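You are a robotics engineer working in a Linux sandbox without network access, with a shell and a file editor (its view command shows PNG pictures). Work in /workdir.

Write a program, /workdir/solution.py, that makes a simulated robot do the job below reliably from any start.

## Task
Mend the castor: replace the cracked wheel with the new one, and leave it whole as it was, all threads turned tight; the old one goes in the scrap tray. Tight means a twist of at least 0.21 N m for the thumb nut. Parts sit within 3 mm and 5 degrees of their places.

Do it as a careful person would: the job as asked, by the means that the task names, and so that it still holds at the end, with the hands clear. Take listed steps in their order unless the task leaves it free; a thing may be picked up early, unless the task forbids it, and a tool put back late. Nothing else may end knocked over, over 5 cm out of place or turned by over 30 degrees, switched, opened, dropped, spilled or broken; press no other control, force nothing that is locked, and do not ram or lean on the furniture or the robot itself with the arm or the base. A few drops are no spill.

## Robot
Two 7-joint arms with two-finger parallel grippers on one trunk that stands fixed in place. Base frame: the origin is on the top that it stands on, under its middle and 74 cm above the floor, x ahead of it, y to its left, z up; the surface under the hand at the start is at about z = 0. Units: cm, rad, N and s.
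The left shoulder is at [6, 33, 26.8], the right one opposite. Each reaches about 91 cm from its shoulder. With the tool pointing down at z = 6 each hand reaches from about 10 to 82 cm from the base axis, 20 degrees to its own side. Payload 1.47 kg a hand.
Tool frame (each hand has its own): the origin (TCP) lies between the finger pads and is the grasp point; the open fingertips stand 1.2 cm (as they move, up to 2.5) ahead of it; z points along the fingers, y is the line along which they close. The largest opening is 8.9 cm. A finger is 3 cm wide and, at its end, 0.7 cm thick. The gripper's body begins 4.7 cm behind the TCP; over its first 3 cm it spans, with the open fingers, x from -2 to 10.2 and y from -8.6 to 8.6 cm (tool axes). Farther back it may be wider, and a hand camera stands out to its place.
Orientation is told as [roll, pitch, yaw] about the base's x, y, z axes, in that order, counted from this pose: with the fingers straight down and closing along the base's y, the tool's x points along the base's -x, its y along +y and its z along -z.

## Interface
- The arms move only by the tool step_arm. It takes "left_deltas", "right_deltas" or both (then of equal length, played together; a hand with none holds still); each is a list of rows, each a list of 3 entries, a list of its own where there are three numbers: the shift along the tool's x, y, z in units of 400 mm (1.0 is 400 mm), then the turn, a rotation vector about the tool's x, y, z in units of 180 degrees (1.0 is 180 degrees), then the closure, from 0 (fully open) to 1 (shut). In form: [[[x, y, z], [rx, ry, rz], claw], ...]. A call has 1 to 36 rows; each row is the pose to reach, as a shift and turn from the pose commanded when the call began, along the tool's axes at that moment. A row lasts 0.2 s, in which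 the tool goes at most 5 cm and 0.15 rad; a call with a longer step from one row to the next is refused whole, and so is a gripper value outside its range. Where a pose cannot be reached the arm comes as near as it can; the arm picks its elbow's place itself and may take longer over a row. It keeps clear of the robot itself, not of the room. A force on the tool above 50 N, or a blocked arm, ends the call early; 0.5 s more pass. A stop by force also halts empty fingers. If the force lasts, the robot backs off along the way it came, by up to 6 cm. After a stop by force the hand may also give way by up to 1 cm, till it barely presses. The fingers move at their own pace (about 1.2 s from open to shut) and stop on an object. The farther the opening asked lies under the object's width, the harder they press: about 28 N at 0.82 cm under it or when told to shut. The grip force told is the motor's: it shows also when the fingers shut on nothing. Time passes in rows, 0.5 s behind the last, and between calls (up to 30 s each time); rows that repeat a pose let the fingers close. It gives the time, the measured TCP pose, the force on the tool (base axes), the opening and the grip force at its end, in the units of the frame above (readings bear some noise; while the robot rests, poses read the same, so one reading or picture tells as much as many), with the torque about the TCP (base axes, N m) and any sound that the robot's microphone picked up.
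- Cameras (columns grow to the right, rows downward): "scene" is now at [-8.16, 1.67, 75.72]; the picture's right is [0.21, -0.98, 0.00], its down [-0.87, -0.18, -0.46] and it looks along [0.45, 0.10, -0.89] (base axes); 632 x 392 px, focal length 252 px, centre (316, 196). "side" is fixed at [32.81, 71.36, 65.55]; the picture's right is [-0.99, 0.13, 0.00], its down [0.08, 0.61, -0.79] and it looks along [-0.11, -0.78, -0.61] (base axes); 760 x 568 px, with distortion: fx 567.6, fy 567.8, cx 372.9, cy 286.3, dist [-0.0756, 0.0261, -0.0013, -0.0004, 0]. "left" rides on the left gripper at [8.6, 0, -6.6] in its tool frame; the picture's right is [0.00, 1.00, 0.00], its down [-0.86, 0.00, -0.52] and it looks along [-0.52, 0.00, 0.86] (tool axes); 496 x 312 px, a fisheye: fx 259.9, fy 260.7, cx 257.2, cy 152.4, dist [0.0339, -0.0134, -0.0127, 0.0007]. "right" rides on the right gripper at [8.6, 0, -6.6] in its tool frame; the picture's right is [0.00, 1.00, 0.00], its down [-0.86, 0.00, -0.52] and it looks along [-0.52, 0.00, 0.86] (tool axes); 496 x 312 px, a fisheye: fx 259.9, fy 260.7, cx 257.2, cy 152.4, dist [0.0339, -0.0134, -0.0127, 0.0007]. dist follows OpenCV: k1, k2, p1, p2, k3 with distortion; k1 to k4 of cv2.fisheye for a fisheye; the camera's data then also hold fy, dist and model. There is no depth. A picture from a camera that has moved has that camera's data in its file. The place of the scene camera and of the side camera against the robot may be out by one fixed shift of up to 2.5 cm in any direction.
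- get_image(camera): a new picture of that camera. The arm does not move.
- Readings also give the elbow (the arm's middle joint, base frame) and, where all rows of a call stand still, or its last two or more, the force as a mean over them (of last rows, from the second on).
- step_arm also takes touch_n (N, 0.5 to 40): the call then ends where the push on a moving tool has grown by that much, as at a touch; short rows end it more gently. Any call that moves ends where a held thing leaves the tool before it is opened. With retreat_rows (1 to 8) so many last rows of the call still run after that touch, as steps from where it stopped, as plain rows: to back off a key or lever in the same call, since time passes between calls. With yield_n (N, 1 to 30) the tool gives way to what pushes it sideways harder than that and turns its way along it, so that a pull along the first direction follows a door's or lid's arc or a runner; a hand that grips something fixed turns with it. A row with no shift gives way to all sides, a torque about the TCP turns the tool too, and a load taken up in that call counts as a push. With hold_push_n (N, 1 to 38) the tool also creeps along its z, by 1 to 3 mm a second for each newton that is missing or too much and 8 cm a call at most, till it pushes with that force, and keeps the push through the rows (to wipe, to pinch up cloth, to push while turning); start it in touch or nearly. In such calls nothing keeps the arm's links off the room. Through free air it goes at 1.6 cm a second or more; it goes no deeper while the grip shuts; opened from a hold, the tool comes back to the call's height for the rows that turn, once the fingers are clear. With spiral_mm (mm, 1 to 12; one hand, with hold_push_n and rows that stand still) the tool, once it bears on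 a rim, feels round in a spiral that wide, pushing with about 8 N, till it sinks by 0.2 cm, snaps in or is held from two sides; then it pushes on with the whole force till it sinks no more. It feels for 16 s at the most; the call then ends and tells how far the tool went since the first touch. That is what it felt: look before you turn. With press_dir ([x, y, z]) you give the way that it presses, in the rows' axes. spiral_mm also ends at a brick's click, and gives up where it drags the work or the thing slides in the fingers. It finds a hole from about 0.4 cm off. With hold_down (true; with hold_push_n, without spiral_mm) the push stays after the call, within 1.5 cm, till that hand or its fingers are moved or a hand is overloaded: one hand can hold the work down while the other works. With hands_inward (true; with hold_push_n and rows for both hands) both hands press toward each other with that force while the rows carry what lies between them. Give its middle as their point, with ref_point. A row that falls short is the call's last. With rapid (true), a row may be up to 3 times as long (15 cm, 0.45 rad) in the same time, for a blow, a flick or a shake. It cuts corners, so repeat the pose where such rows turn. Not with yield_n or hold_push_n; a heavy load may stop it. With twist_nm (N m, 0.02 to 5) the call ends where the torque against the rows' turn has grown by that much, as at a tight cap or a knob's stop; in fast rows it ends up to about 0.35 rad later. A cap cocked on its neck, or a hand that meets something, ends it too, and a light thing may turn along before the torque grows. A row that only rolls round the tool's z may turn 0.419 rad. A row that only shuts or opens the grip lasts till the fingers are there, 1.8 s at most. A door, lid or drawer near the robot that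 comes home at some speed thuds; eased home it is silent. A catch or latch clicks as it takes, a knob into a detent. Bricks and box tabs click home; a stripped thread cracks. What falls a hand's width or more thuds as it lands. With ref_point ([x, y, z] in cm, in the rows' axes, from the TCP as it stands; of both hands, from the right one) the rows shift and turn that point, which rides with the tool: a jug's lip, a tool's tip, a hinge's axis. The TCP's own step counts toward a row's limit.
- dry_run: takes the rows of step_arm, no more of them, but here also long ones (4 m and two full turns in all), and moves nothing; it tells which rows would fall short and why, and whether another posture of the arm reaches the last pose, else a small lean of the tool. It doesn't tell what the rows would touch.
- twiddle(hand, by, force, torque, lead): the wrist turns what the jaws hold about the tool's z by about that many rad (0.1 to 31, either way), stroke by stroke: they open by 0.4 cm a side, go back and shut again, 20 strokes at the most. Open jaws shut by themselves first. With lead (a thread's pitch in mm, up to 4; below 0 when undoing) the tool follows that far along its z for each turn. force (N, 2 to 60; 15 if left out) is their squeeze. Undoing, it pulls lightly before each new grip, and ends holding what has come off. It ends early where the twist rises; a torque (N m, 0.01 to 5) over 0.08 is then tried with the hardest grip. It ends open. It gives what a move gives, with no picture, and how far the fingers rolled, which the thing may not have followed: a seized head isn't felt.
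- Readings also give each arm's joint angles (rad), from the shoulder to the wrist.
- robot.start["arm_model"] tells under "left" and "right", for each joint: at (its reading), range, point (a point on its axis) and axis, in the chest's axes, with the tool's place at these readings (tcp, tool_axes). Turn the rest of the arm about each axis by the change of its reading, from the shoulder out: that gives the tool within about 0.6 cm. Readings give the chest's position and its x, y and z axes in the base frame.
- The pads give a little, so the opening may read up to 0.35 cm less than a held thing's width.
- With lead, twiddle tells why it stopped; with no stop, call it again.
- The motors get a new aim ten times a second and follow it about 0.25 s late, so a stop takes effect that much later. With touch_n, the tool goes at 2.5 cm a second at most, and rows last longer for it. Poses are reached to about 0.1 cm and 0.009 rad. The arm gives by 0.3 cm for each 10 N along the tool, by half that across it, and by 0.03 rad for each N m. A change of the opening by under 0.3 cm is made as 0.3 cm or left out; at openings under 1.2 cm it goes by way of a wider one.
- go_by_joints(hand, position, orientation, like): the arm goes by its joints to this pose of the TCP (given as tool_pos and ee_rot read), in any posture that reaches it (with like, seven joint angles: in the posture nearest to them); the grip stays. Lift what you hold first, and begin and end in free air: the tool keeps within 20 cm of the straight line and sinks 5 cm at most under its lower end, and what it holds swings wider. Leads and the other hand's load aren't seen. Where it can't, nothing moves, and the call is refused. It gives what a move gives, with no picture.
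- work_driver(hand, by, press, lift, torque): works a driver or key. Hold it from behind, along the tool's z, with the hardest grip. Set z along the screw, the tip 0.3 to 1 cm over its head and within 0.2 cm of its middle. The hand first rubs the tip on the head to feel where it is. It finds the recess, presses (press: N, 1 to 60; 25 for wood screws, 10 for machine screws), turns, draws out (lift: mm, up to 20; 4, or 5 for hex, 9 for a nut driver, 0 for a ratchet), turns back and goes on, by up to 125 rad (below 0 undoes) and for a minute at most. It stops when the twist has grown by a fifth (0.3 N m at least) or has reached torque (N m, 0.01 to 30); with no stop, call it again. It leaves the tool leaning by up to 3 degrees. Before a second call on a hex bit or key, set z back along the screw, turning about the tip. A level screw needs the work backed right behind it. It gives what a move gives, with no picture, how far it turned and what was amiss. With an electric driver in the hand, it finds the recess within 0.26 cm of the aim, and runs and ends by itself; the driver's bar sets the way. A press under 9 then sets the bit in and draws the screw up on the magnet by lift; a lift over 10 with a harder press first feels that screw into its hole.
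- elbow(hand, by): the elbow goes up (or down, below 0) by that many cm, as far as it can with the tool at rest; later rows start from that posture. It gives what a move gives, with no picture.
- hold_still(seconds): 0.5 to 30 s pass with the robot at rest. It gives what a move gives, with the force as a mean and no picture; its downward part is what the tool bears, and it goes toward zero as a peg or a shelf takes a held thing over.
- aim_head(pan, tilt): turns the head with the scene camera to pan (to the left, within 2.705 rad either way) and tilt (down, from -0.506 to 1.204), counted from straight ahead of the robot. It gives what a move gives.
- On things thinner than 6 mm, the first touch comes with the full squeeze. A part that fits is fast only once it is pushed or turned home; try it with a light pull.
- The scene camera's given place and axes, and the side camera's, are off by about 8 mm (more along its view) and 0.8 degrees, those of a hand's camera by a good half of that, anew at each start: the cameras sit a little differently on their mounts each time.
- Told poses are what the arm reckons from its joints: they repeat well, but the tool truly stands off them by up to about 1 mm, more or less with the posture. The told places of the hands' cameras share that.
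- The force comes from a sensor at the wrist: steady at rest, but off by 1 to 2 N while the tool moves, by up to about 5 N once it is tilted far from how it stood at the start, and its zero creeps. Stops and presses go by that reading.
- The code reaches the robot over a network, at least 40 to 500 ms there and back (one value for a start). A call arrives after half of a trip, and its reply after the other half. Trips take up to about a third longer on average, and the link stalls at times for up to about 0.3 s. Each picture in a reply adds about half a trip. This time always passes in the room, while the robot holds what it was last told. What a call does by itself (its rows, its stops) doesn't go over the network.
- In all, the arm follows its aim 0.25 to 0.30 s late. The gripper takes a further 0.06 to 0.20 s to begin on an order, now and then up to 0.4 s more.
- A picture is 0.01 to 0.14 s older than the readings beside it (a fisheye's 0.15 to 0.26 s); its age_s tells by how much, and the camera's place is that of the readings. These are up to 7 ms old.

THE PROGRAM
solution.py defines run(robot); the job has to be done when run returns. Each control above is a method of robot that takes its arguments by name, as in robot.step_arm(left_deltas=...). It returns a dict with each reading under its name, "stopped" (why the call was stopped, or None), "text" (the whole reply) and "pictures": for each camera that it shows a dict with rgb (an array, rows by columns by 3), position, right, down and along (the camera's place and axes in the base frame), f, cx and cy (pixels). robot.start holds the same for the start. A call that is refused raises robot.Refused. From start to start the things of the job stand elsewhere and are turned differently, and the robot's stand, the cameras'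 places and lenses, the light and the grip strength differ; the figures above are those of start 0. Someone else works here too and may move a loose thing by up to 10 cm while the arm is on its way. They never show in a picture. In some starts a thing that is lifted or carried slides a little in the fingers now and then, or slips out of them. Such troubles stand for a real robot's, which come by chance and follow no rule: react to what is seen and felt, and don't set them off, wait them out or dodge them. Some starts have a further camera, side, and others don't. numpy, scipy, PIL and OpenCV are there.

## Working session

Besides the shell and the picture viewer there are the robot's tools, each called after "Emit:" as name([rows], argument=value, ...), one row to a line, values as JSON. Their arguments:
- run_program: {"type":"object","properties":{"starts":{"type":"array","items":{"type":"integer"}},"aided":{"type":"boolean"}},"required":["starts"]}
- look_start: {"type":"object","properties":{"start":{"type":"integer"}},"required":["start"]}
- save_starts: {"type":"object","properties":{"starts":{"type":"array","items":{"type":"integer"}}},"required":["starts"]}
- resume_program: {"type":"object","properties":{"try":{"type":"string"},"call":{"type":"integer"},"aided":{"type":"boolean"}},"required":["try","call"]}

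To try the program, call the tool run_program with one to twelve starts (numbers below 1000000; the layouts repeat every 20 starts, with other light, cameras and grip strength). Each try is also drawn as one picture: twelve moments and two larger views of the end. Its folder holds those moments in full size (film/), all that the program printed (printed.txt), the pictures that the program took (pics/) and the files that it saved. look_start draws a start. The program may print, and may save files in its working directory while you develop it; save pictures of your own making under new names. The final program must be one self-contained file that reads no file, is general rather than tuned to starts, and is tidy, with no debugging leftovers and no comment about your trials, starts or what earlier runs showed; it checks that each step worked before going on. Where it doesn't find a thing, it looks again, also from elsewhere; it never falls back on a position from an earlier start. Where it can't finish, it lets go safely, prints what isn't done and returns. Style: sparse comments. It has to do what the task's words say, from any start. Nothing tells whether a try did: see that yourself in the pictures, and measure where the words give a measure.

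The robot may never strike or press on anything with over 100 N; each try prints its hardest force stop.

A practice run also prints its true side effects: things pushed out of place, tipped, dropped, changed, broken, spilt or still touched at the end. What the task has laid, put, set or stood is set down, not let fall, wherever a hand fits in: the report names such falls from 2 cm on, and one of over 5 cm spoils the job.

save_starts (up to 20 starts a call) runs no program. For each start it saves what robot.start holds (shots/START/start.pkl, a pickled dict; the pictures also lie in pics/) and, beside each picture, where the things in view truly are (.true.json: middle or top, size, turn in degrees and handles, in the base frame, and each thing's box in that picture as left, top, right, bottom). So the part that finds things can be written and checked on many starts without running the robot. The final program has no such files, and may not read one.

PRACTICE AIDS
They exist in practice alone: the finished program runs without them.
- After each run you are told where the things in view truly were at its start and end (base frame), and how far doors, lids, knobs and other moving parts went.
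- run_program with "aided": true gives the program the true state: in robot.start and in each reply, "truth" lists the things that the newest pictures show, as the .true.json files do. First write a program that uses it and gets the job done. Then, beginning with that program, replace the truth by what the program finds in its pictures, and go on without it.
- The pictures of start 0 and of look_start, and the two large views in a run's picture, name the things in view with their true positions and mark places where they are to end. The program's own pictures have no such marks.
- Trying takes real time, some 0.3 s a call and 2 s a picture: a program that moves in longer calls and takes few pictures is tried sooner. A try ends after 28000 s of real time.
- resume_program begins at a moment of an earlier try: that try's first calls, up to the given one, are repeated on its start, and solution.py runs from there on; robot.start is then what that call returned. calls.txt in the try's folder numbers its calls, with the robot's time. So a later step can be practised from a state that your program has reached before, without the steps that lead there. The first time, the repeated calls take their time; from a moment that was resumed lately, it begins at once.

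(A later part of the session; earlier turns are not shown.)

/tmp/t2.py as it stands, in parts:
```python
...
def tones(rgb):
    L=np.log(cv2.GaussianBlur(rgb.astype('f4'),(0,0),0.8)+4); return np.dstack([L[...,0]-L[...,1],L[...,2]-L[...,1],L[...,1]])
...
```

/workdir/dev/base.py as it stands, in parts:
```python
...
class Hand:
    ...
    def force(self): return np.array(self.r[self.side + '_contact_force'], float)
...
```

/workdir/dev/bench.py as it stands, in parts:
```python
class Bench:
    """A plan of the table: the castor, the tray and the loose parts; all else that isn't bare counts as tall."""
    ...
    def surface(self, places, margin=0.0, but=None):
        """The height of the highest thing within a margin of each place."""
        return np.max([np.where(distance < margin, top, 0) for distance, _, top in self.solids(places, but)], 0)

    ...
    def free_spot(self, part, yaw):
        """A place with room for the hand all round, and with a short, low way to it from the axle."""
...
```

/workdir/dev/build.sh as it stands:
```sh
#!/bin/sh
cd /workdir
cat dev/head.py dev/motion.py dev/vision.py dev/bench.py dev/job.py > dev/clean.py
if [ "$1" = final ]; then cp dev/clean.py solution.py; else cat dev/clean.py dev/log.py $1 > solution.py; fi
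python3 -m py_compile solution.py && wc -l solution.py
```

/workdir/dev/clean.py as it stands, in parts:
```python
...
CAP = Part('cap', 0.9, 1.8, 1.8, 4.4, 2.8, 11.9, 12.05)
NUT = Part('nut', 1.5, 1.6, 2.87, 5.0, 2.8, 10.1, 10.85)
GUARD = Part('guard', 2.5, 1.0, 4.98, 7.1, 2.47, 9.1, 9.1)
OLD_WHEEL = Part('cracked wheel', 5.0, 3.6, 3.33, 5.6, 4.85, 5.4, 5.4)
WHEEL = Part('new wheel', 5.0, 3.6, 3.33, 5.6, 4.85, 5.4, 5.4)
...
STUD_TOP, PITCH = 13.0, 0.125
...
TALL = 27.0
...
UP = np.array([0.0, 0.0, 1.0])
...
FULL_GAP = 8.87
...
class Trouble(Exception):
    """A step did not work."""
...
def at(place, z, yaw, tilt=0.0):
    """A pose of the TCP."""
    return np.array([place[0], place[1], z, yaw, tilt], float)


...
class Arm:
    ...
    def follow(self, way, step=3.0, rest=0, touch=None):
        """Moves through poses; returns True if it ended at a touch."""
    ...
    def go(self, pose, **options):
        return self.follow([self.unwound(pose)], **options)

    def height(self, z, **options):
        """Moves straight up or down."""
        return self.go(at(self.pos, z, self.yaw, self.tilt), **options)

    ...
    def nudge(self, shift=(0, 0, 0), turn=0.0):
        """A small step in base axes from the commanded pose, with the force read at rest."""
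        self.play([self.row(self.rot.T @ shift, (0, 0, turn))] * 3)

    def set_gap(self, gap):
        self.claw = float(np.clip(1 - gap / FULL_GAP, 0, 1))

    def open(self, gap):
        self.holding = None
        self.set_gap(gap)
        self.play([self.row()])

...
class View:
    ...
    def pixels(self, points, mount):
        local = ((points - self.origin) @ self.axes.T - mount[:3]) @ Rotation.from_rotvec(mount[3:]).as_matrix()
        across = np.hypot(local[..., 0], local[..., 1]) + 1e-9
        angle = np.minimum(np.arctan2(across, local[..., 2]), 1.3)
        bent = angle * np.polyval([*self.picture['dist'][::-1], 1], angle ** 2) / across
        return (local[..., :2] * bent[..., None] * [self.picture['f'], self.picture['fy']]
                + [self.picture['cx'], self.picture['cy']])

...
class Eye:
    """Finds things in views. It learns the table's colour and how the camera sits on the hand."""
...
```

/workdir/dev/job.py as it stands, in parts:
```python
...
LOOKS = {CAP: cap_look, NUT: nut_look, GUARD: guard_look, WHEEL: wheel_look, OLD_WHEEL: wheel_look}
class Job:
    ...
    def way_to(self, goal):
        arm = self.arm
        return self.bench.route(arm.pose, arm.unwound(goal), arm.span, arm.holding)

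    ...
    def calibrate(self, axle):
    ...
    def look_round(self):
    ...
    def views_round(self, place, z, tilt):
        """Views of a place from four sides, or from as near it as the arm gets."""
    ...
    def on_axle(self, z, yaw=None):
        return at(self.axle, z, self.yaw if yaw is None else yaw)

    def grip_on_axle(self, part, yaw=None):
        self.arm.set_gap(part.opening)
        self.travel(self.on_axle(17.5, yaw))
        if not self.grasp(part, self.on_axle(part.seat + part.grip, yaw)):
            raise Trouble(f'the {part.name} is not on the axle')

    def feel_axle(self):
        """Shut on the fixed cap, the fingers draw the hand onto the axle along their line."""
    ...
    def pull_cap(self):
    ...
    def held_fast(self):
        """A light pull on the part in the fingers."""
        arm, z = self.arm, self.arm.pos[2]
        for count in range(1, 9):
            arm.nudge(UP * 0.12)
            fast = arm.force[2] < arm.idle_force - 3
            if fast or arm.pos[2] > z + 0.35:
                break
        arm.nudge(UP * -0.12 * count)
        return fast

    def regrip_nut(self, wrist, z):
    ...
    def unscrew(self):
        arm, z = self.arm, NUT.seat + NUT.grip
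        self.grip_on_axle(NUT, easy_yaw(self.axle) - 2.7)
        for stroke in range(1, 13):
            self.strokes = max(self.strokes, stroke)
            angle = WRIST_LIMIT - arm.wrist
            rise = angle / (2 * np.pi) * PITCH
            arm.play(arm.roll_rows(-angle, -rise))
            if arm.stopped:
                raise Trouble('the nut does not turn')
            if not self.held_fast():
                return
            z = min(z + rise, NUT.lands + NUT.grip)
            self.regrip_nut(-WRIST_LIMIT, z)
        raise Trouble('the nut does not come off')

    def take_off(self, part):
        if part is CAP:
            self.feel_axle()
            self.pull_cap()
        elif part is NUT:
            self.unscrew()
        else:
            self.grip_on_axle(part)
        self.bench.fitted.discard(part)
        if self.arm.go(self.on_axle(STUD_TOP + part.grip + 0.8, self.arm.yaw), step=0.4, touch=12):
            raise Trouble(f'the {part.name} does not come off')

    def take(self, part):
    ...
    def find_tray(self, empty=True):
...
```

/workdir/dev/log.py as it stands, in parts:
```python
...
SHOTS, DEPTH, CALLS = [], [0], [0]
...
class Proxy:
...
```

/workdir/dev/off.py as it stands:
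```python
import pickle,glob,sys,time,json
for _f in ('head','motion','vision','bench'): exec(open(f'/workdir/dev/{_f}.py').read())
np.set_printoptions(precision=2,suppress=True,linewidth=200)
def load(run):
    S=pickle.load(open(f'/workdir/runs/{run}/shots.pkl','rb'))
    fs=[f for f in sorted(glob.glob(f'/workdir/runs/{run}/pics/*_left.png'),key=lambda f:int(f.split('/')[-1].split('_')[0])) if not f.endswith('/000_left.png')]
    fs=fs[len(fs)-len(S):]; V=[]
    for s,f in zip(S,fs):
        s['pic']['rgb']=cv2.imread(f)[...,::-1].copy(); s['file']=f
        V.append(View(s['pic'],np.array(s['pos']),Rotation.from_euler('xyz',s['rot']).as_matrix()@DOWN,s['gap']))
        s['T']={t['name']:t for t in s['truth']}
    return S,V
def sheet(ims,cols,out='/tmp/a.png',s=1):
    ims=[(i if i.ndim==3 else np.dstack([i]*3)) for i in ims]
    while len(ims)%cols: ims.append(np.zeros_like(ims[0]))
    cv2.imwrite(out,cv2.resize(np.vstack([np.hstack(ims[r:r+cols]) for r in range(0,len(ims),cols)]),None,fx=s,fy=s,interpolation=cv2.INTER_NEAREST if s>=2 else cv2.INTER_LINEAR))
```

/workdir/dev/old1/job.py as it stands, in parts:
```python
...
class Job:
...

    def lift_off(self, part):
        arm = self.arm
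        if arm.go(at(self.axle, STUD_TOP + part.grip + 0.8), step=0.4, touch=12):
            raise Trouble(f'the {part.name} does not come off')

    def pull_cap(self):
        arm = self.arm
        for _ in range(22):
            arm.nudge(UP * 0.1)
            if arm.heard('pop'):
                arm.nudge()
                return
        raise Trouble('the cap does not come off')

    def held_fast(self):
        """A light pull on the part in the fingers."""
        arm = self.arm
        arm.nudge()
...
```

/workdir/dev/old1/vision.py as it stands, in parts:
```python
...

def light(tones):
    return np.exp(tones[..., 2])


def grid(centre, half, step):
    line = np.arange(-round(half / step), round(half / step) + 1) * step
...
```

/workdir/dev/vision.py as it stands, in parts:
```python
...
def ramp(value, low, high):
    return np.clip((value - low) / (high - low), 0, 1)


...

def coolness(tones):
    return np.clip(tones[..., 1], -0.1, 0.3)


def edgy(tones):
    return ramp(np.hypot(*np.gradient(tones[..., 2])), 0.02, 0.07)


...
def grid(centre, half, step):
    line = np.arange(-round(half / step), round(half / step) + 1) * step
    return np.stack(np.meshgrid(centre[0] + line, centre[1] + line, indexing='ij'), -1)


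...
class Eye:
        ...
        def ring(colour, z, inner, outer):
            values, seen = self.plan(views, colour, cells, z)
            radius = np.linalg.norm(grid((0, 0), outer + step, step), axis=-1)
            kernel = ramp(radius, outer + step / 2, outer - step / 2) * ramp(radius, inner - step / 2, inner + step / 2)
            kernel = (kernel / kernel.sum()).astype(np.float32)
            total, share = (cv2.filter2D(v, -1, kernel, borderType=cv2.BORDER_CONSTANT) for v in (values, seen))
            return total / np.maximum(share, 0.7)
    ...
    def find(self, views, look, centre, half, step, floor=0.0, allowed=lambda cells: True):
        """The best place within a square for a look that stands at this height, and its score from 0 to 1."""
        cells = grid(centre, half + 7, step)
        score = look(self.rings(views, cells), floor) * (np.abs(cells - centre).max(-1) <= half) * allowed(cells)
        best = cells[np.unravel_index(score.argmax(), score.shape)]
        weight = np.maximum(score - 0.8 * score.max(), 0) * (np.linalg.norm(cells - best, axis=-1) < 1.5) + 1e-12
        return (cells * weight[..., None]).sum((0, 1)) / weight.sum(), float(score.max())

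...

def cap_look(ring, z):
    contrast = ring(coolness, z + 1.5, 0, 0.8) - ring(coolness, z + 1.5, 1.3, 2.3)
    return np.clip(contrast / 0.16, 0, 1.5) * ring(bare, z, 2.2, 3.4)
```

```bash
cd /workdir; sed -n '163,166p' runs/018_start16/log.txt | sed -e 's/ r=\[[^]]*\]//' | cut -c1-420; sed -n '168,176p' runs/018_start18/log.txt | sed -e 's/ r=\[[^]]*\]//' | cut -c1-420; for s in 1 8 10 17 14; do grep -A1 "held_fast -> False" runs/018_start$s/log.txt | grep touch_n | sed -e 's/ r=\[[^]]*\]//' | cut -c1-150; done; grep -c spiral runs/018_start*/log.txt | tr '\n' ' '
```

```text
  [107] t=186 n=3 p=[27.92, 0.22, 14.13] F=[0.3, 0.2, -1.1] Mz=0.01 gap=2.95 j7=2.78   T:thumb nut[27.9, 0.1, 12.1]t0y-33.0
  [108] t=187 n=3 p=[27.92, 0.21, 13.65] F=[0.7, 0.6, -0.8] Mz=-0.01 gap=2.95 j7=2.787   T:thumb nut[27.9, 0.1, 11.6]t0y-33.0
====== held_fast -> False
  [109] t=188 n=8 p=[27.93, 0.21, 13.66] F=[0.5, 0.0, -0.6] Mz=0.0 gap=2.95 j7=2.78 {'touch_n': 12} stopped in row 3 (left hand): the force on the tool changed by as much as was asked; the commanded pose now lies on the row's line, as far along as th
  [113] t=205 n=14 p=[27.91, -9.94, 13.71] F=[0.0, 0.0, -0.2] Mz=0.0 gap=2.8 j7=2.721   T:thumb nut[27.9, -9.9, 11.7]t0y-66.0
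###### held_fast
  [114] t=206 n=3 p=[27.89, -9.93, 13.74] F=[0.1, -0.1, -0.7] Mz=0.0 gap=2.8 j7=2.717   T:thumb nut[27.9, -9.9, 11.8]t0y-66.0
  [115] t=207 n=3 p=[27.89, -9.91, 13.88] F=[0.0, 0.0, -0.6] Mz=0.0 gap=2.8 j7=2.716   T:thumb nut[27.9, -9.9, 11.9]t0y-66.0
  [116] t=209 n=3 p=[27.9, -9.91, 13.95] F=[0.0, 0.0, -0.3] Mz=0.0 gap=2.8 j7=2.716   T:thumb nut[27.9, -9.9, 12.0]t0y-66.0
  [117] t=210 n=3 p=[27.89, -9.89, 14.14] F=[0.0, 0.1, -0.6] Mz=-0.01 gap=2.8 j7=2.716   T:thumb nut[27.9, -9.9, 12.1]t0y-66.0
  [118] t=212 n=3 p=[27.88, -9.92, 13.6] F=[-0.3, 1.2, -0.5] Mz=-0.01 gap=2.8 j7=2.717   T:thumb nut[27.9, -9.9, 11.6]t0y-67.0
====== held_fast -> False
  [119] t=213 n=8 p=[27.88, -9.92, 13.6] F=[0.0, 0.4, -0.4] Mz=0.0 gap=2.76 j7=2.717 {'touch_n': 12} stopped in row 3 (left hand): the force on the tool changed by as much as was asked; the commanded pose now lies on the row's line, as far along as th
  [109] t=205 n=8 p=[32.87, -4.97, 16.68] F=[0.0, 0.0, -0.1] Mz=0.02 gap=2.89 j7=2.796 {'touch_n': 12}  T:thumb nut[32.9, -5.0, 14.6]t1y0.0
  [111] t=228 n=8 p=[32.87, -4.88, 16.65] F=[-0.1, -0.1, -0.8] Mz=0.0 gap=2.77 j7=2.803 {'touch_n': 12}  T:thumb nut[32.8, -4.8, 14.6]t0y-7.0
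  [114] t=180 n=8 p=[27.84, 5.04, 16.62] F=[0.4, -0.4, -0.8] Mz=-0.01 gap=2.76 j7=2.585 {'touch_n': 12}  T:thumb nut[27.9, 5.0, 14.5]t0y-61.0
  [106] t=206 n=8 p=[32.9, 0.05, 16.64] F=[-0.2, 0.0, -0.5] Mz=-0.02 gap=3.0 j7=2.831 {'touch_n': 12}  T:thumb nut[32.9, 0.1, 14.6]t0y23.0
  [111] t=185 n=8 p=[32.99, 5.13, 16.59] F=[0.1, -0.1, -0.5] Mz=-0.02 gap=2.75 j7=2.763 {'touch_n': 12}  T:thumb nut[32.9, 5.1, 14.5]t0y-48.0
runs/018_start1/log.txt:1 runs/018_start10/log.txt:1 runs/018_start11/log.txt:2 runs/018_start13/log.txt:0 runs/018_start14/log.txt:3 runs/018_start16/log.txt:0 runs/018_start17/log.txt:1 runs/018_start18/log.txt:0 runs/018_start2/log.txt:2 runs/018_start6/log.txt:0 runs/018_start8/log.txt:2 runs/018_start9/log.txt:1 
```

```bash
cd /workdir; python3 - <<'E'
j=open('dev/job.py').read()
j=j.replace('''        """A light pull on the part in the fingers."""
        arm, z = self.arm, self.arm.pos[2]
        for count in range(1, 9):
            arm.nudge(UP * 0.12)
            fast = arm.force[2] < arm.idle_force - 3
            if fast or arm.pos[2] > z + 0.35:
                break
        arm.nudge(UP * -0.12 * count)
        return fast
''','''        """A light pull on the part in the fingers; if it is loose, it stays lifted a little."""
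        arm, z = self.arm, self.arm.pos[2]
        for count in range(1, 9):
            arm.nudge(UP * 0.12)
            if arm.force[2] < arm.idle_force - 3:
                arm.nudge(UP * -0.12 * count)
                return True
            if arm.pos[2] > z + 0.35:
                break
        return False
''')
j=j.replace('''            if not self.held_fast():
                return
            z = min''','''            if not self.held_fast() and self.lift_off(NUT):
                return
            z = min''')
j=j.replace('''    def take_off(self, part):
        if part is CAP:
            self.feel_axle()
            self.pull_cap()
        elif part is NUT:
            self.unscrew()
        else:
            self.grip_on_axle(part)
        self.bench.fitted.discard(part)
        if self.arm.go(self.on_axle(STUD_TOP + part.grip + 0.8, self.arm.yaw), step=0.4, touch=12):
            raise Trouble(f'the {part.name} does not come off')
''','''    def lift_off(self, part):
        """Lifts the held part clear of the stud; tells whether it came."""
        return not self.arm.go(self.on_axle(STUD_TOP + part.grip + 0.8, self.arm.yaw), step=0.4, touch=12)

    def take_off(self, part):
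        if part is NUT:
            self.unscrew()
        else:
            if part is CAP:
                self.feel_axle()
                self.pull_cap()
            else:
                self.grip_on_axle(part)
            if not self.lift_off(part):
                raise Trouble(f'the {part.name} does not come off')
        self.bench.fitted.discard(part)
''')
open('dev/job.py','w').write(j)
E
cat > dev/ex14.py <<'E'


TRUE = {CAP: 'axle cap', NUT: 'thumb nut', GUARD: 'thread guard', OLD_WHEEL: 'cracked wheel', WHEEL: 'new wheel'}
def run(robot):
    robot = Proxy(robot); job = Job(robot); arm = job.arm; job.look_round(); out = []
    rng = np.random.default_rng(int(1000 * job.axle.sum()) % 9973)
    for part in (CAP, NUT, GUARD, OLD_WHEEL):
        try:
            place = job.bench.free_spot(part, job.yaw) if part.radius < 4 else job.bench.tray
            try:
                job.take_off(part)
                way = job.way_to(at(place, part.grip + 2, arm.yaw)); high = int((way[:, 2] - part.grip > 6).sum())
                k = int(rng.integers(1, high + 1)); arm.follow(way[:k])
                arm.holding = None; arm.set_gap(part.opening); arm.follow(way[k:k + 2] * [1, 1, 0, 1, 1] + [0, 0, arm.pos[2], 0, 0], step=0.7)
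            except Slipped: pass
            job.bench.fitted.discard(part); slip = arm.pos; arm.set_gap(FULL_GAP); arm.height(22)
            a = len(SHOTS); job.views_round(slip[:2], 22, 0.3); b = len(SHOTS)
            t = [t for s in SHOTS[a:] for t in s['truth'] if t['name'] == TRUE[part]]
            if t: job.views_round(np.array(t[-1]['centre'][:2]), t[-1]['centre'][2] + 10, 0)
            rel = np.array(t[-1]['centre']) - np.r_[job.axle, 0] if t else None
            print(part.name, 'from', (slip - np.r_[job.axle, part.grip]).round(0), '->', t and rel.round(1), t and t[-1]['tilt'])
            out.append(dict(part=part.name, slip=slip, shots=(a, b, len(SHOTS)), truth=t and t[-1], fitted=[p.name for p in job.bench.fitted]))
            pickle.dump(out, open('drops.pkl', 'wb'))
            if t and np.linalg.norm(rel[:2]) < 5 and rel[2] > 5: break
        except Trouble as e: print(part.name, e); break
E
dev/build.sh dev/ex14.py
```

```text
1074 solution.py
```

Emit:
run_program(starts=[1,2,3,5,7,8,10,11,12,14,16,18], aided=true)

```text
start 1: the program ran to its end; ended at 370 s after 231 calls; force stops 0; side effects: none; picture: runs/019_start1/film.png
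truly, at the start (base frame, cm): new wheel middle [42.8, -23.0, 1.8], turned -162.0 degrees; thread guard middle [32.9, -4.9, 9.6], turned -90.0 degrees; thumb nut middle [32.9, -4.9, 10.9], turned -90.0 degrees; axle cap middle [32.9, -4.9, 12.8], turned -90.0 degrees; cracked wheel middle [32.9, -4.9, 7.2], turned -90.0 degrees; castor scrap top [32.9, 25.1, 0.4], turned -90.0 degrees; leaflet middle [62.4, -17.5, 13.3], turned -90.0 degrees; scrap tray middle [32.9, 25.1, 2.0], turned -90.0 degrees
truly, at the end (base frame, cm): new wheel middle [42.8, -23.0, 1.8], turned -162.0 degrees; thread guard middle [32.9, -15.3, 0.5], turned -58.0 degrees; thumb nut middle [22.3, -5.5, 0.8], turned 84.0 degrees; axle cap middle [25.6, -16.6, 0.9], turned -61.0 degrees; cracked wheel middle [28.4, 17.4, 2.3], turned 150.0 degrees; castor scrap top [32.7, 29.5, 0.4], turned -98.0 degrees; scrap tray middle [32.7, 29.5, 2.0], turned -98.0 degrees
cap from [-1. -9.  9.] -> [-5.4 -9.8  0.9] 90
nut from [-3. -9.  9.] -> [-10.6  -0.6   0.8] 0
guard from [-4. -9.  9.] -> [ -0.  -10.4   0.5] 180
cracked wheel from [ 0. 16.  8.] -> [-4.5 22.3  2.3] 156

start 2: the program ran to its end; ended at 343 s after 220 calls; force stops 0; side effects: none; picture: runs/019_start2/film.png
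truly, at the start (base frame, cm): new wheel middle [33.2, -20.5, 1.8], turned -167.0 degrees; thread guard middle [27.9, -4.9, 9.6], turned -90.0 degrees; thumb nut middle [27.9, -4.9, 10.9], turned -90.0 degrees; axle cap middle [27.9, -4.9, 12.8], turned -90.0 degrees; cracked wheel middle [27.9, -4.9, 7.2], turned -90.0 degrees; castor scrap top [27.9, 25.1, 0.4], turned -90.0 degrees; leaflet middle [56.4, -15.3, 13.3], turned -96.0 degrees; scrap tray middle [27.9, 25.1, 2.0], turned -90.0 degrees
truly, at the end (base frame, cm): new wheel middle [33.2, -20.5, 1.8], turned -167.0 degrees; thread guard middle [39.0, 7.8, 0.5], turned -89.0 degrees; thumb nut middle [48.6, 14.0, 0.8], turned 37.0 degrees; axle cap middle [35.0, -3.8, 0.9], turned 12.0 degrees; cracked wheel middle [28.3, 17.3, 5.8], turned -90.0 degrees; castor scrap top [27.9, 25.1, 0.4], turned -90.0 degrees; scrap tray middle [27.9, 25.1, 2.0], turned -90.0 degrees; leaflet middle [56.4, -15.3, 13.3], turned -96.0 degrees
cap from [ 2.  3. 14.] -> [7.1 1.1 0.9] 90
nut from [7. 9. 9.] -> [20.7 18.9  0.8] 180
guard from [11. 14.  8.] -> [11.1 12.7  0.5] 0
cracked wheel from [ 0. 24.  9.] -> [ 0.4 22.2  5.8] 0

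start 3: the program ran to its end; ended at 356 s after 244 calls; force stops 0; side effects: none; picture: runs/019_start3/film.png
truly, at the start (base frame, cm): new wheel middle [31.2, -38.5, 1.8], turned -40.0 degrees; thread guard middle [32.9, -4.9, 9.6], turned -90.0 degrees; thumb nut middle [32.9, -4.9, 10.9], turned -90.0 degrees; axle cap middle [32.9, -4.9, 12.8], turned -90.0 degrees; cracked wheel middle [32.9, -4.9, 7.2], turned -90.0 degrees; castor scrap top [32.9, 25.1, 0.4], turned -90.0 degrees; leaflet middle [55.2, -29.2, 13.3], turned -90.0 degrees; scrap tray middle [32.9, 25.1, 2.0], turned -90.0 degrees
truly, at the end (base frame, cm): new wheel middle [31.2, -38.5, 1.8], turned -40.0 degrees; thread guard middle [19.5, -10.1, 0.5], turned -55.0 degrees; thumb nut middle [1.9, -25.9, 0.8], turned 151.0 degrees; axle cap middle [16.1, 3.6, 0.9], turned -92.0 degrees; cracked wheel middle [32.9, -4.9, 7.2], turned -83.0 degrees; castor scrap top [32.9, 25.1, 0.4], turned -90.0 degrees; leaflet middle [55.2, -29.2, 13.3], turned -90.0 degrees; scrap tray middle [32.9, 25.1, 2.0], turned -90.0 degrees
cap from [-8. -4.  9.] -> [-16.8   8.5   0.9] 0
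nut from [-3. -6. 14.] -> [-31.  -21.    0.8] 0
guard from [-7. -3. 14.] -> [-13.4  -5.2   0.5] 180
cracked wheel from [-2.  2. 14.] -> [-0.  -0.   7.2] 0

start 5: the program ran to its end; ended at 313 s after 226 calls; force stops 0; side effects: none; picture: runs/019_start5/film.png
truly, at the start (base frame, cm): new wheel middle [12.0, -14.4, 1.8], turned 117.0 degrees; thread guard middle [27.9, -4.9, 9.6], turned -90.0 degrees; thumb nut middle [27.9, -4.9, 10.9], turned -90.0 degrees; axle cap middle [27.9, -4.9, 12.8], turned -90.0 degrees; cracked wheel middle [27.9, -4.9, 7.2], turned -90.0 degrees; castor scrap top [27.9, 25.1, 0.4], turned -90.0 degrees; leaflet middle [50.2, -22.9, 13.3], turned -92.0 degrees; scrap tray middle [27.9, 25.1, 2.0], turned -90.0 degrees
truly, at the end (base frame, cm): new wheel middle [11.9, -14.4, 1.8], turned 117.0 degrees; thread guard middle [18.2, -18.5, 1.1], turned -77.0 degrees; thumb nut middle [18.1, -22.1, 0.8], turned -129.0 degrees; axle cap middle [16.9, 5.5, 0.9], turned 114.0 degrees; cracked wheel middle [24.9, 6.4, 5.9], turned -96.0 degrees; castor scrap top [27.9, 25.1, 0.4], turned -90.0 degrees; scrap tray middle [27.9, 25.1, 2.0], turned -90.0 degrees; leaflet middle [50.2, -22.9, 13.3], turned -92.0 degrees
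cap from [-4. -3. 14.] -> [-10.9  10.4   0.9] 90
nut from [  0. -11.   7.] -> [ -9.7 -17.1   0.8] 180
guard from [-6. -8.  9.] -> [ -9.6 -13.6   1.1] 14
cracked wheel from [ 0. 12.  9.] -> [-2.9 11.3  5.9] 58

start 7: the program ran to its end; ended at 317 s after 196 calls; force stops 0; side effects: castor guard on the floor; castor worn was dropped, not set down; picture: runs/019_start7/film.png
truly, at the start (base frame, cm): new wheel middle [16.1, -6.6, 1.8], turned 82.0 degrees; thread guard middle [27.9, 5.1, 9.6], turned -90.0 degrees; thumb nut middle [27.9, 5.1, 10.9], turned -90.0 degrees; axle cap middle [27.9, 5.1, 12.8], turned -90.0 degrees; cracked wheel middle [27.9, 5.1, 7.2], turned -90.0 degrees; castor scrap top [27.9, 35.1, 0.4], turned -90.0 degrees; leaflet middle [51.1, -5.3, 13.3], turned -90.0 degrees; scrap tray middle [27.9, 35.1, 2.0], turned -90.0 degrees
truly, at the end (base frame, cm): 
cap from [ 2. -4. 14.] -> [ 11.1 -18.3   1. ] 135
nut from [-0. -8. 11.] -> [] []
guard from [-3. -5. 14.] -> [] []
cracked wheel from [ 0.  6. 14.] -> [] []

start 8: the program ran to its end; ended at 439 s after 239 calls; force stops 0; side effects: none; picture: runs/019_start8/film.png
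truly, at the start (base frame, cm): new wheel middle [30.6, -24.9, 1.8], turned 114.0 degrees; thread guard middle [32.9, -4.9, 9.6], turned -90.0 degrees; thumb nut middle [32.9, -4.9, 10.9], turned -90.0 degrees; axle cap middle [32.9, -4.9, 12.8], turned -90.0 degrees; cracked wheel middle [32.9, -4.9, 7.2], turned -90.0 degrees; castor scrap top [32.9, 25.1, 0.4], turned -90.0 degrees; scrap tray middle [32.9, 25.1, 2.0], turned -90.0 degrees; leaflet middle [58.7, -6.4, 13.3], turned -88.0 degrees
truly, at the end (base frame, cm): new wheel middle [30.6, -24.9, 1.8], turned 114.0 degrees; thread guard middle [21.9, 0.6, 0.5], turned -89.0 degrees; thumb nut middle [22.7, -10.4, 0.8], turned -178.0 degrees; axle cap middle [21.3, 4.7, 0.9], turned -114.0 degrees; cracked wheel middle [32.9, -4.9, 7.2], turned -92.0 degrees; castor scrap top [32.9, 25.1, 0.4], turned -90.0 degrees; leaflet middle [58.7, -6.4, 13.3], turned -88.0 degrees; scrap tray middle [32.9, 25.1, 2.0], turned -90.0 degrees
cap from [-9. -1.  9.] -> [-7.3 -0.9  0.9] 0
nut from [-9. -1. 11.] -> [-10.2  -5.5   0.8] 180
guard from [-8.  6.  9.] -> [-11.    5.5   0.5] 0
cracked wheel from [-0.  0. 10.] -> [-0.  -0.   7.2] 0

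start 10: the program ran to its end; ended at 95 s after 70 calls; force stops 0; side effects: none; picture: runs/019_start10/film.png
truly, at the start (base frame, cm): new wheel middle [32.4, -10.3, 1.8], turned 144.0 degrees; thread guard middle [27.9, 5.1, 9.6], turned -90.0 degrees; thumb nut middle [27.9, 5.1, 10.9], turned -90.0 degrees; axle cap middle [27.9, 5.1, 12.8], turned -90.0 degrees; cracked wheel middle [27.9, 5.1, 7.2], turned -90.0 degrees; castor scrap top [27.9, 35.1, 0.4], turned -90.0 degrees; leaflet middle [53.2, -7.7, 13.3], turned -86.0 degrees; scrap tray middle [27.9, 35.1, 2.0], turned -90.0 degrees
truly, at the end (base frame, cm): new wheel middle [32.4, -10.3, 1.8], turned 144.0 degrees; thread guard middle [27.9, 5.1, 9.6], turned -90.0 degrees; thumb nut middle [27.9, 5.1, 10.9], turned -90.0 degrees; axle cap middle [24.3, 2.6, 8.4], turned -91.0 degrees; cracked wheel middle [27.9, 5.1, 7.2], turned -90.0 degrees; castor scrap top [27.9, 35.1, 0.4], turned -90.0 degrees; leaflet middle [53.2, -7.7, 13.3], turned -86.0 degrees; scrap tray middle [27.9, 35.1, 2.0], turned -90.0 degrees
cap from [-5. -4. 14.] -> [-3.6 -2.5  8.4] 0

start 11: the program ran to its end; ended at 262 s after 178 calls; force stops 0; side effects: none; picture: runs/019_start11/film.png
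truly, at the start (base frame, cm): new wheel middle [21.4, -26.7, 1.8], turned 51.0 degrees; thread guard middle [27.9, -9.9, 9.6], turned -90.0 degrees; thumb nut middle [27.9, -9.9, 10.9], turned -90.0 degrees; axle cap middle [27.9, -9.9, 12.8], turned -90.0 degrees; cracked wheel middle [27.9, -9.9, 7.2], turned -90.0 degrees; castor scrap top [27.9, 20.1, 0.4], turned -90.0 degrees; leaflet middle [55.5, -27.0, 13.3], turned -91.0 degrees; scrap tray middle [27.9, 20.1, 2.0], turned -90.0 degrees
truly, at the end (base frame, cm): new wheel middle [21.4, -26.7, 1.8], turned 51.0 degrees; thread guard middle [27.9, -9.9, 9.6], turned -90.0 degrees; thumb nut middle [31.3, -6.7, 8.3], turned 64.0 degrees; axle cap middle [53.9, 5.5, 0.9], turned -41.0 degrees; cracked wheel middle [27.9, -9.9, 7.2], turned -90.0 degrees; castor scrap top [27.9, 20.1, 0.4], turned -90.0 degrees; scrap tray middle [27.9, 20.1, 2.0], turned -90.0 degrees; leaflet middle [55.5, -27.0, 13.3], turned -91.0 degrees
cap from [ 3.  3. 14.] -> [25.9 15.3  0.9] 90
nut from [ 5.  5. 11.] -> [3.3 3.1 8.3] 0

start 12: the program ran to its end; ended at 363 s after 230 calls; force stops 0; side effects: none; picture: runs/019_start12/film.png
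truly, at the start (base frame, cm): new wheel middle [28.1, -27.6, 1.8], turned 8.0 degrees; thread guard middle [22.9, -4.9, 9.6], turned -90.0 degrees; thumb nut middle [22.9, -4.9, 10.9], turned -90.0 degrees; axle cap middle [22.9, -4.9, 12.8], turned -90.0 degrees; cracked wheel middle [22.9, -4.9, 7.2], turned -90.0 degrees; castor scrap top [22.9, 25.1, 0.4], turned -90.0 degrees; leaflet middle [52.2, -21.2, 13.3], turned -94.0 degrees; scrap tray middle [22.9, 25.1, 2.0], turned -90.0 degrees
truly, at the end (base frame, cm): new wheel middle [28.1, -27.6, 1.8], turned 8.0 degrees; thread guard middle [37.3, -10.3, 0.5], turned -107.0 degrees; thumb nut middle [40.8, -7.2, 0.8], turned 22.0 degrees; axle cap middle [34.0, 7.8, 0.9], turned 33.0 degrees; cracked wheel middle [11.5, 7.6, -2.0], turned -89.0 degrees; castor scrap top [22.9, 25.1, 0.4], turned -90.0 degrees; scrap tray middle [22.9, 25.1, 2.0], turned -90.0 degrees
cap from [ 9. 11.  8.] -> [11.1 12.6  0.9] 90
nut from [ 4.  5. 14.] -> [17.8 -2.3  0.8] 0
guard from [ 2.  2. 14.] -> [14.4 -5.5  0.5] 180
cracked wheel from [ 0. 13.  9.] -> [-11.4  12.4  -2. ] 180

start 14: the program ran to its end; ended at 249 s after 171 calls; force stops 0; side effects: none; picture: runs/019_start14/film.png
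truly, at the start (base frame, cm): new wheel middle [13.1, -17.5, 1.8], turned 173.0 degrees; thread guard middle [32.9, 5.1, 9.6], turned -90.0 degrees; thumb nut middle [32.9, 5.1, 10.9], turned -90.0 degrees; axle cap middle [32.9, 5.1, 12.8], turned -90.0 degrees; cracked wheel middle [32.9, 5.1, 7.2], turned -90.0 degrees; castor scrap top [32.9, 35.1, 0.4], turned -90.0 degrees; leaflet middle [53.8, -0.2, 13.3], turned -91.0 degrees; scrap tray middle [32.9, 35.1, 2.0], turned -90.0 degrees
truly, at the end (base frame, cm): new wheel middle [13.1, -17.5, 1.8], turned 173.0 degrees; thread guard middle [33.0, 5.1, 9.6], turned -90.0 degrees; thumb nut middle [28.6, 5.1, 8.3], turned 73.0 degrees; axle cap middle [20.0, 15.1, 0.9], turned 38.0 degrees; cracked wheel middle [32.9, 5.1, 7.2], turned -88.0 degrees; castor scrap top [32.9, 35.1, 0.4], turned -90.0 degrees; leaflet middle [53.8, -0.2, 13.3], turned -91.0 degrees; scrap tray middle [32.9, 35.1, 2.0], turned -90.0 degrees
cap from [-7. -4. 11.] -> [-13.   10.    0.9] 90
nut from [-8.  0. 14.] -> [-4.4 -0.   8.3] 0

start 16: the program ran to its end; ended at 101 s after 72 calls; force stops 0; side effects: none; picture: runs/019_start16/film.png
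truly, at the start (base frame, cm): new wheel middle [28.8, -25.8, 1.8], turned -156.0 degrees; thread guard middle [27.9, 0.1, 9.6], turned -90.0 degrees; thumb nut middle [27.9, 0.1, 10.9], turned -90.0 degrees; axle cap middle [27.9, 0.1, 12.8], turned -90.0 degrees; cracked wheel middle [27.9, 0.1, 7.2], turned -90.0 degrees; castor scrap top [27.9, 30.1, 0.4], turned -90.0 degrees; leaflet middle [54.2, -11.7, 13.3], turned -90.0 degrees; scrap tray middle [27.9, 30.1, 2.0], turned -90.0 degrees
truly, at the end (base frame, cm): new wheel middle [28.8, -25.8, 1.8], turned -156.0 degrees; thread guard middle [27.9, 0.1, 9.6], turned -90.0 degrees; thumb nut middle [27.9, 0.1, 10.9], turned -90.0 degrees; axle cap middle [27.9, 0.1, 12.9], turned -92.0 degrees; cracked wheel middle [27.9, 0.1, 7.2], turned -90.0 degrees; castor scrap top [27.9, 30.1, 0.4], turned -90.0 degrees; leaflet middle [54.2, -11.7, 13.3], turned -90.0 degrees; scrap tray middle [27.9, 30.1, 2.0], turned -90.0 degrees
cap from [-1. -2. 14.] -> [-0.1 -0.1 12.9] 0

start 18: the program ran to its end; ended at 376 s after 228 calls; force stops 0; side effects: none; picture: runs/019_start18/film.png
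truly, at the start (base frame, cm): new wheel middle [32.2, -25.8, 1.8], turned -115.0 degrees; thread guard middle [27.9, -9.9, 9.6], turned -90.0 degrees; thumb nut middle [27.9, -9.9, 10.9], turned -90.0 degrees; axle cap middle [27.9, -9.9, 12.8], turned -90.0 degrees; cracked wheel middle [27.9, -9.9, 7.2], turned -90.0 degrees; castor scrap top [27.9, 20.1, 0.4], turned -90.0 degrees; leaflet middle [52.5, -16.5, 13.3], turned -92.0 degrees; scrap tray middle [27.9, 20.1, 2.0], turned -90.0 degrees
truly, at the end (base frame, cm): new wheel middle [32.2, -25.8, 1.8], turned -115.0 degrees; thread guard middle [18.4, -3.0, 0.5], turned 49.0 degrees; thumb nut middle [36.1, 7.8, 0.8], turned -76.0 degrees; axle cap middle [31.0, 8.4, 0.9], turned -22.0 degrees; cracked wheel middle [25.2, 1.0, 6.0], turned -84.0 degrees; castor scrap top [27.9, 20.1, 0.4], turned -90.0 degrees; scrap tray middle [27.9, 20.1, 2.0], turned -90.0 degrees; leaflet middle [52.5, -16.5, 13.3], turned -92.0 degrees
cap from [ 3. 18.  9.] -> [ 3.1 18.3  0.9] 90
nut from [ 9. 19.  8.] -> [ 8.2 17.7  0.8] 0
guard from [ 1. 11.  9.] -> [-9.5  6.9  0.5] 0
cracked wheel from [ 0. 12.  9.] -> [-2.7 10.9  6. ] 63
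```

```bash
cd /workdir; cat > dev/drops.py <<'E'
exec(open('/workdir/dev/off.py').read()); exec(open('/workdir/dev/job.py').read())
import os
def cases(runs='019'):
    for d in sorted(glob.glob(f'/workdir/runs/{runs}_start*')):
        if not os.path.exists(d+'/drops.pkl'): continue
        run=os.path.basename(d); S,V=load(run); T={}
        for s in S[:6][::-1]: T.update(s['T'])
        eye=Eye(V[:4]); ax,mf=eye.calibrate(V[4:10],np.array(T['cracked wheel']['centre'][:2]))
        tr,turn,_=eye.find_tray(V[:4],(38,0),55); b=Bench(eye,V[:4],ax,np.array(T['new wheel']['centre'][:2]),tr,turn)
        for c in pickle.load(open(d+'/drops.pkl','rb')):
            part=[p for p in LOOKS if p.name==c['part']][0]; i,j,k=c['shots']
            b.fitted={p for p in LOOKS if p.name in c['fitted']}
            yield run,part,eye,b,V[i:j],V[j:k],c['truth'],c['slip']
def crop(eye,v,P,half=2.6,n=110):
    uv=v.pixels(np.array(P,float),eye.mount); s=half*260/np.linalg.norm(P-v.origin)
    M=np.array([[2*s/n,0,uv[0]-s],[0,2*s/n,uv[1]-s]])
    return cv2.warpAffine(v.picture['rgb'][...,::-1].copy(),M,(n,n),flags=cv2.INTER_CUBIC|cv2.WARP_INVERSE_MAP)
E
cat > /tmp/m.py <<'E'
exec(open('/workdir/dev/drops.py').read())
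rows={CAP:[],NUT:[],GUARD:[]}
for run,part,eye,b,far,near,t,slip in cases():
    if t and part in rows and len(near)>=3:
        ims=[crop(eye,v,np.array(t['centre']),part.radius+1.3) for v in (near+near)[:4]]
        cv2.putText(ims[0],f"{run[9:]} t{t['tilt']}",(2,11),0,0.4,(0,255,0)); rows[part]+=ims
sheet(rows[CAP]+rows[NUT]+rows[GUARD],12)
E
python3 /tmp/m.py
```

```text
(no output)
```

View /tmp/a.png

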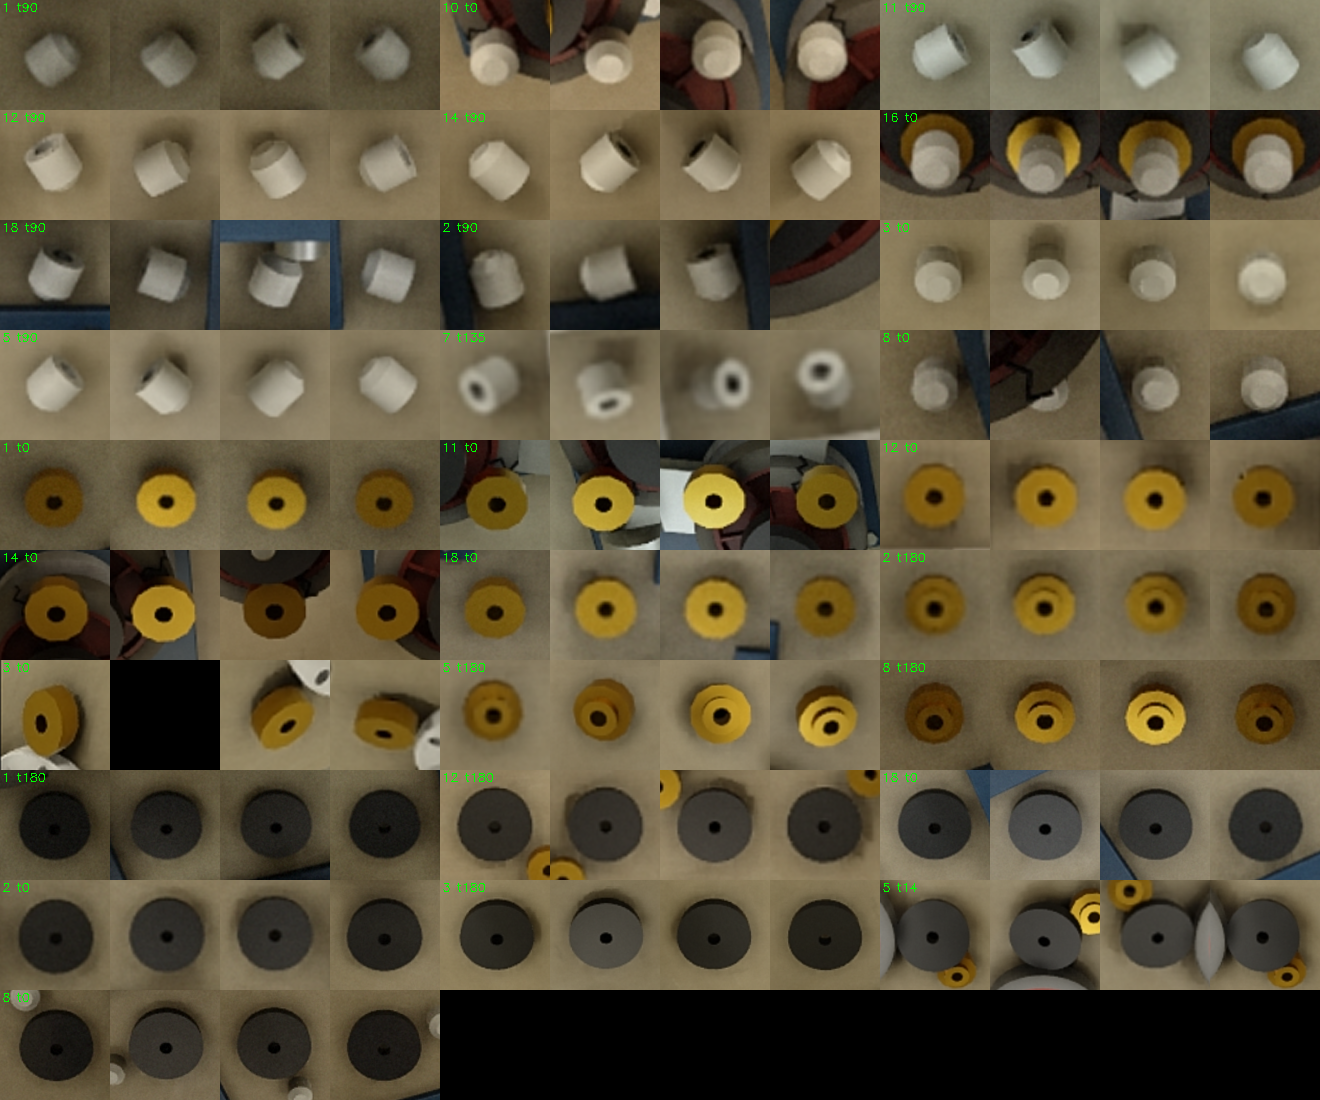

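```bash
cd /workdir; python3 - <<'E'
v=open('dev/vision.py').read()
v=v.replace('''def coolness(tones):
    return np.clip(tones[..., 1], -0.1, 0.3)
''','''def whitish(tones):
    shade = tones[..., 2] - cv2.blur(tones[..., 2], (61, 61))
    return np.clip(tones[..., 1], -0.05, 0.22) * ramp(tones[..., 1], 0.42, 0.3) * ramp(shade, -0.45, -0.15) / 0.16
''')
a=v.index('def cap_look')
v=v[:a]+'''def cap_look(ring, z):
    contrast = ring(whitish, z + 1.3, 0, 0.8) - ring(whitish, z + 1.3, 1.3, 2.3)
    return np.clip(contrast, 0, 1.2) * ramp(ring(light, z + 1.3, 0, 0.8) - ring(light, z + 1.3, 1.2, 1.9), -0.05, 0.12)
'''
v=v.replace('''def edgy''','''def light(tones):
    return tones[..., 2]


def edgy''')
open('dev/vision.py','w').write(v)
E
cat > /tmp/m.py <<'E'
exec(open('/workdir/dev/drops.py').read())
def sweep(eye,b,views,part,centre,half,step,floors,avoid=None):
    cells=grid(centre,half+7,step); r=np.linalg.norm(cells-b.axle,axis=-1)
    lo,hi=b.surface(cells,-0.6,part),b.surface(cells,part.radius,part)
    best=[]
    for f in floors:
        ok=(lo-1.2<f)&(f<hi+1.0)&(lo<TALL)|((r<0.6)&(abs(f-part.lands)<0.6))
        if avoid is not None: ok&=np.linalg.norm(cells-avoid,axis=-1)>2.5
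        if f>2.5: ok&=hi<TALL
        if ok.any(): best.append((*eye.find(views,LOOKS[part],centre,half,step,f,lambda c:ok),f))
    return max(best,key=lambda x:x[1])
for run,part,eye,b,far,near,t,slip in cases():
    if not t: print(run,part.name,'no truth',sweep(eye,b,far,part,slip[:2],28,0.25,(0,))); continue
    c=np.array(t['centre']); t0=time.time(); F=(0,2.2,7.5,10.1,part.lands)
    p,s,f=sweep(eye,b,far,part,slip[:2],32,0.25,F); dt=time.time()-t0
    q,s2,f2=sweep(eye,b,far,part,slip[:2],32,0.25,F,c[:2])
    n=sweep(eye,b,near,part,c[:2]+0.7,2.5,0.12,np.arange(-0.3,12.6,0.3)) if near else (p*0,0,0)
    print(run[9:],part.name[:5],f"t{t['tilt']} z{c[2]} err {np.linalg.norm(p-c[:2]):.1f} s {s:.2f} f {f} | false {s2:.2f} {(q-b.axle).round(0)} f {f2} | near{len(near)} err {np.linalg.norm(n[0]-c[:2]):.2f} s {n[1]:.2f} dz {n[2]+part.height/2-c[2]:.1f}")
print(dt)
E
python3 /tmp/m.py | sort -k2,2 -s
```

```text
0.4960966110229492
1 cap t90 z0.9 err 0.2 s 1.12 f 0 | false 0.97 [-5. -5.] f 0 | near4 err 0.18 s 1.14 dz 0.0
10 cap t0 z8.4 err 17.8 s 0.85 f 0 | false 0.85 [-5. 15.] f 0 | near4 err 0.22 s 0.81 dz 0.0
11 cap t90 z0.9 err 0.3 s 0.86 f 0 | false 0.76 [ -8. -12.] f 2.2 | near4 err 0.26 s 0.81 dz 0.0
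12 cap t90 z0.9 err 0.2 s 0.98 f 0 | false 0.72 [ 5. 15.] f 0 | near4 err 0.26 s 1.02 dz 0.0
14 cap t90 z0.9 err 0.2 s 0.87 f 0 | false 0.86 [-20. -18.] f 0 | near4 err 0.10 s 1.07 dz 0.0
16 cap t0 z12.9 err 16.3 s 0.94 f 0 | false 0.94 [-5. 16.] f 0 | near4 err 0.25 s 0.95 dz 0.3
18 cap t90 z0.9 err 0.2 s 0.93 f 0 | false 0.75 [-5. 15.] f 0 | near4 err 0.20 s 0.93 dz 0.0
2 cap t90 z0.9 err 29.6 s 0.84 f 2.2 | false 0.84 [ 17. -27.] f 2.2 | near4 err 0.12 s 0.77 dz 0.3
3 cap t0 z0.9 err 14.0 s 0.86 f 0 | false 0.86 [-5. 16.] f 0 | near4 err 0.07 s 0.93 dz 0.0
5 cap t90 z0.9 err 0.3 s 0.72 f 0 | false 0.71 [-5. 16.] f 0 | near4 err 0.23 s 0.88 dz 0.0
7 cap t135 z1.0 err 0.3 s 0.88 f 0 | false 0.81 [-5. 16.] f 0 | near4 err 0.40 s 0.75 dz -0.1
8 cap t0 z0.9 err 0.1 s 1.05 f 0 | false 1.01 [-5. 16.] f 0 | near4 err 0.16 s 0.94 dz 0.0
1 crack t156 z2.3 err 0.7 s 0.91 f 2.2 | false 0.78 [  9. -16.] f 2.2 | near4 err 0.88 s 0.84 dz 1.9
12 crack t180 z-2.0 err 18.7 s 0.41 f 0 | false 0.41 [ 0. -2.] f 0 | near4 err 0.99 s 0.00 dz 5.6
18 crack t63 z6.0 err 25.8 s 0.84 f 2.2 | false 0.84 [  4. -14.] f 2.2 | near4 err 0.74 s 0.39 dz -1.2
2 crack t0 z5.8 err 0.2 s 0.78 f 2.2 | false 0.42 [-0. -2.] f 0 | near4 err 0.07 s 0.97 dz 0.2
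3 crack t0 z7.2 err 0.1 s 0.96 f 5.4 | false 0.52 [ -2. -30.] f 2.2 | near4 err 0.08 s 0.89 dz 0.0
5 crack t58 z5.9 err 22.8 s 0.83 f 2.2 | false 0.83 [-15.  -8.] f 2.2 | near4 err 1.14 s 0.42 dz 1.9
8 crack t0 z7.2 err 0.0 s 0.97 f 5.4 | false 0.82 [ -2. -19.] f 2.2 | near4 err 0.04 s 0.93 dz 0.0
019_start7 cracked wheel no truth (array([14.07, -2.41]), 0.37252122163772583, 0)
1 guard t180 z0.5 err 0.1 s 0.84 f 0 | false 0.50 [ 5. 22.] f 0 | near4 err 0.04 s 0.88 dz 0.0
12 guard t180 z0.5 err 0.2 s 0.95 f 0 | false 0.40 [-5. 34.] f 2.2 | near4 err 0.06 s 0.98 dz 0.0
18 guard t0 z0.5 err 0.1 s 0.92 f 0 | false 0.51 [-6. 38.] f 0 | near4 err 0.03 s 0.94 dz 0.0
2 guard t0 z0.5 err 0.1 s 0.96 f 0 | false 0.48 [-6. 38.] f 0 | near4 err 0.13 s 0.98 dz 0.0
3 guard t180 z0.5 err 0.2 s 0.96 f 0 | false 0.37 [-39.  22.] f 2.2 | near4 err 0.14 s 0.96 dz 0.0
5 guard t14 z1.1 err 0.3 s 0.78 f 0 | false 0.48 [-4. 21.] f 2.2 | near3 err 0.25 s 0.79 dz -0.0
019_start7 guard no truth (array([30.11, 27.03]), 0.40156877040863037, 0)
8 guard t0 z0.5 err 0.1 s 0.96 f 0 | false 0.49 [ 5. 36.] f 2.2 | near4 err 0.12 s 0.96 dz 0.0
1 nut t0 z0.8 err 0.0 s 0.96 f 0 | false 0.10 [-13.   1.] f 0 | near4 err 0.08 s 0.97 dz 0.3
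11 nut t0 z8.3 err 0.1 s 0.94 f 7.5 | false 0.21 [5. 1.] f 0 | near4 err 0.14 s 0.93 dz 0.3
12 nut t0 z0.8 err 0.1 s 0.96 f 0 | false 0.15 [20. -3.] f 0 | near4 err 0.05 s 0.98 dz 0.0
14 nut t0 z8.3 err 0.2 s 0.96 f 7.5 | false 0.20 [-4. -3.] f 0 | near4 err 0.07 s 0.96 dz 0.3
18 nut t0 z0.8 err 0.0 s 0.93 f 0 | false 0.08 [ 9. 20.] f 0 | near4 err 0.01 s 0.98 dz 0.0
2 nut t180 z0.8 err 0.1 s 0.94 f 0 | false 0.12 [18. 18.] f 0 | near4 err 0.07 s 0.96 dz -0.3
3 nut t0 z0.8 err 23.6 s 0.00 f 0 | false 0.00 [-26.   2.] f 0 | near4 err 1.81 s 0.81 dz 1.5
5 nut t180 z0.8 err 0.2 s 0.93 f 0 | false 0.11 [-12. -16.] f 0 | near5 err 0.23 s 0.96 dz -0.3
019_start7 nut no truth (array([ 38.69, -20.22]), 0.933683454990387, 0)
8 nut t180 z0.8 err 0.0 s 0.92 f 0 | false 0.08 [-10.  -8.] f 0 | near4 err 0.04 s 0.98 dz -0.3
```

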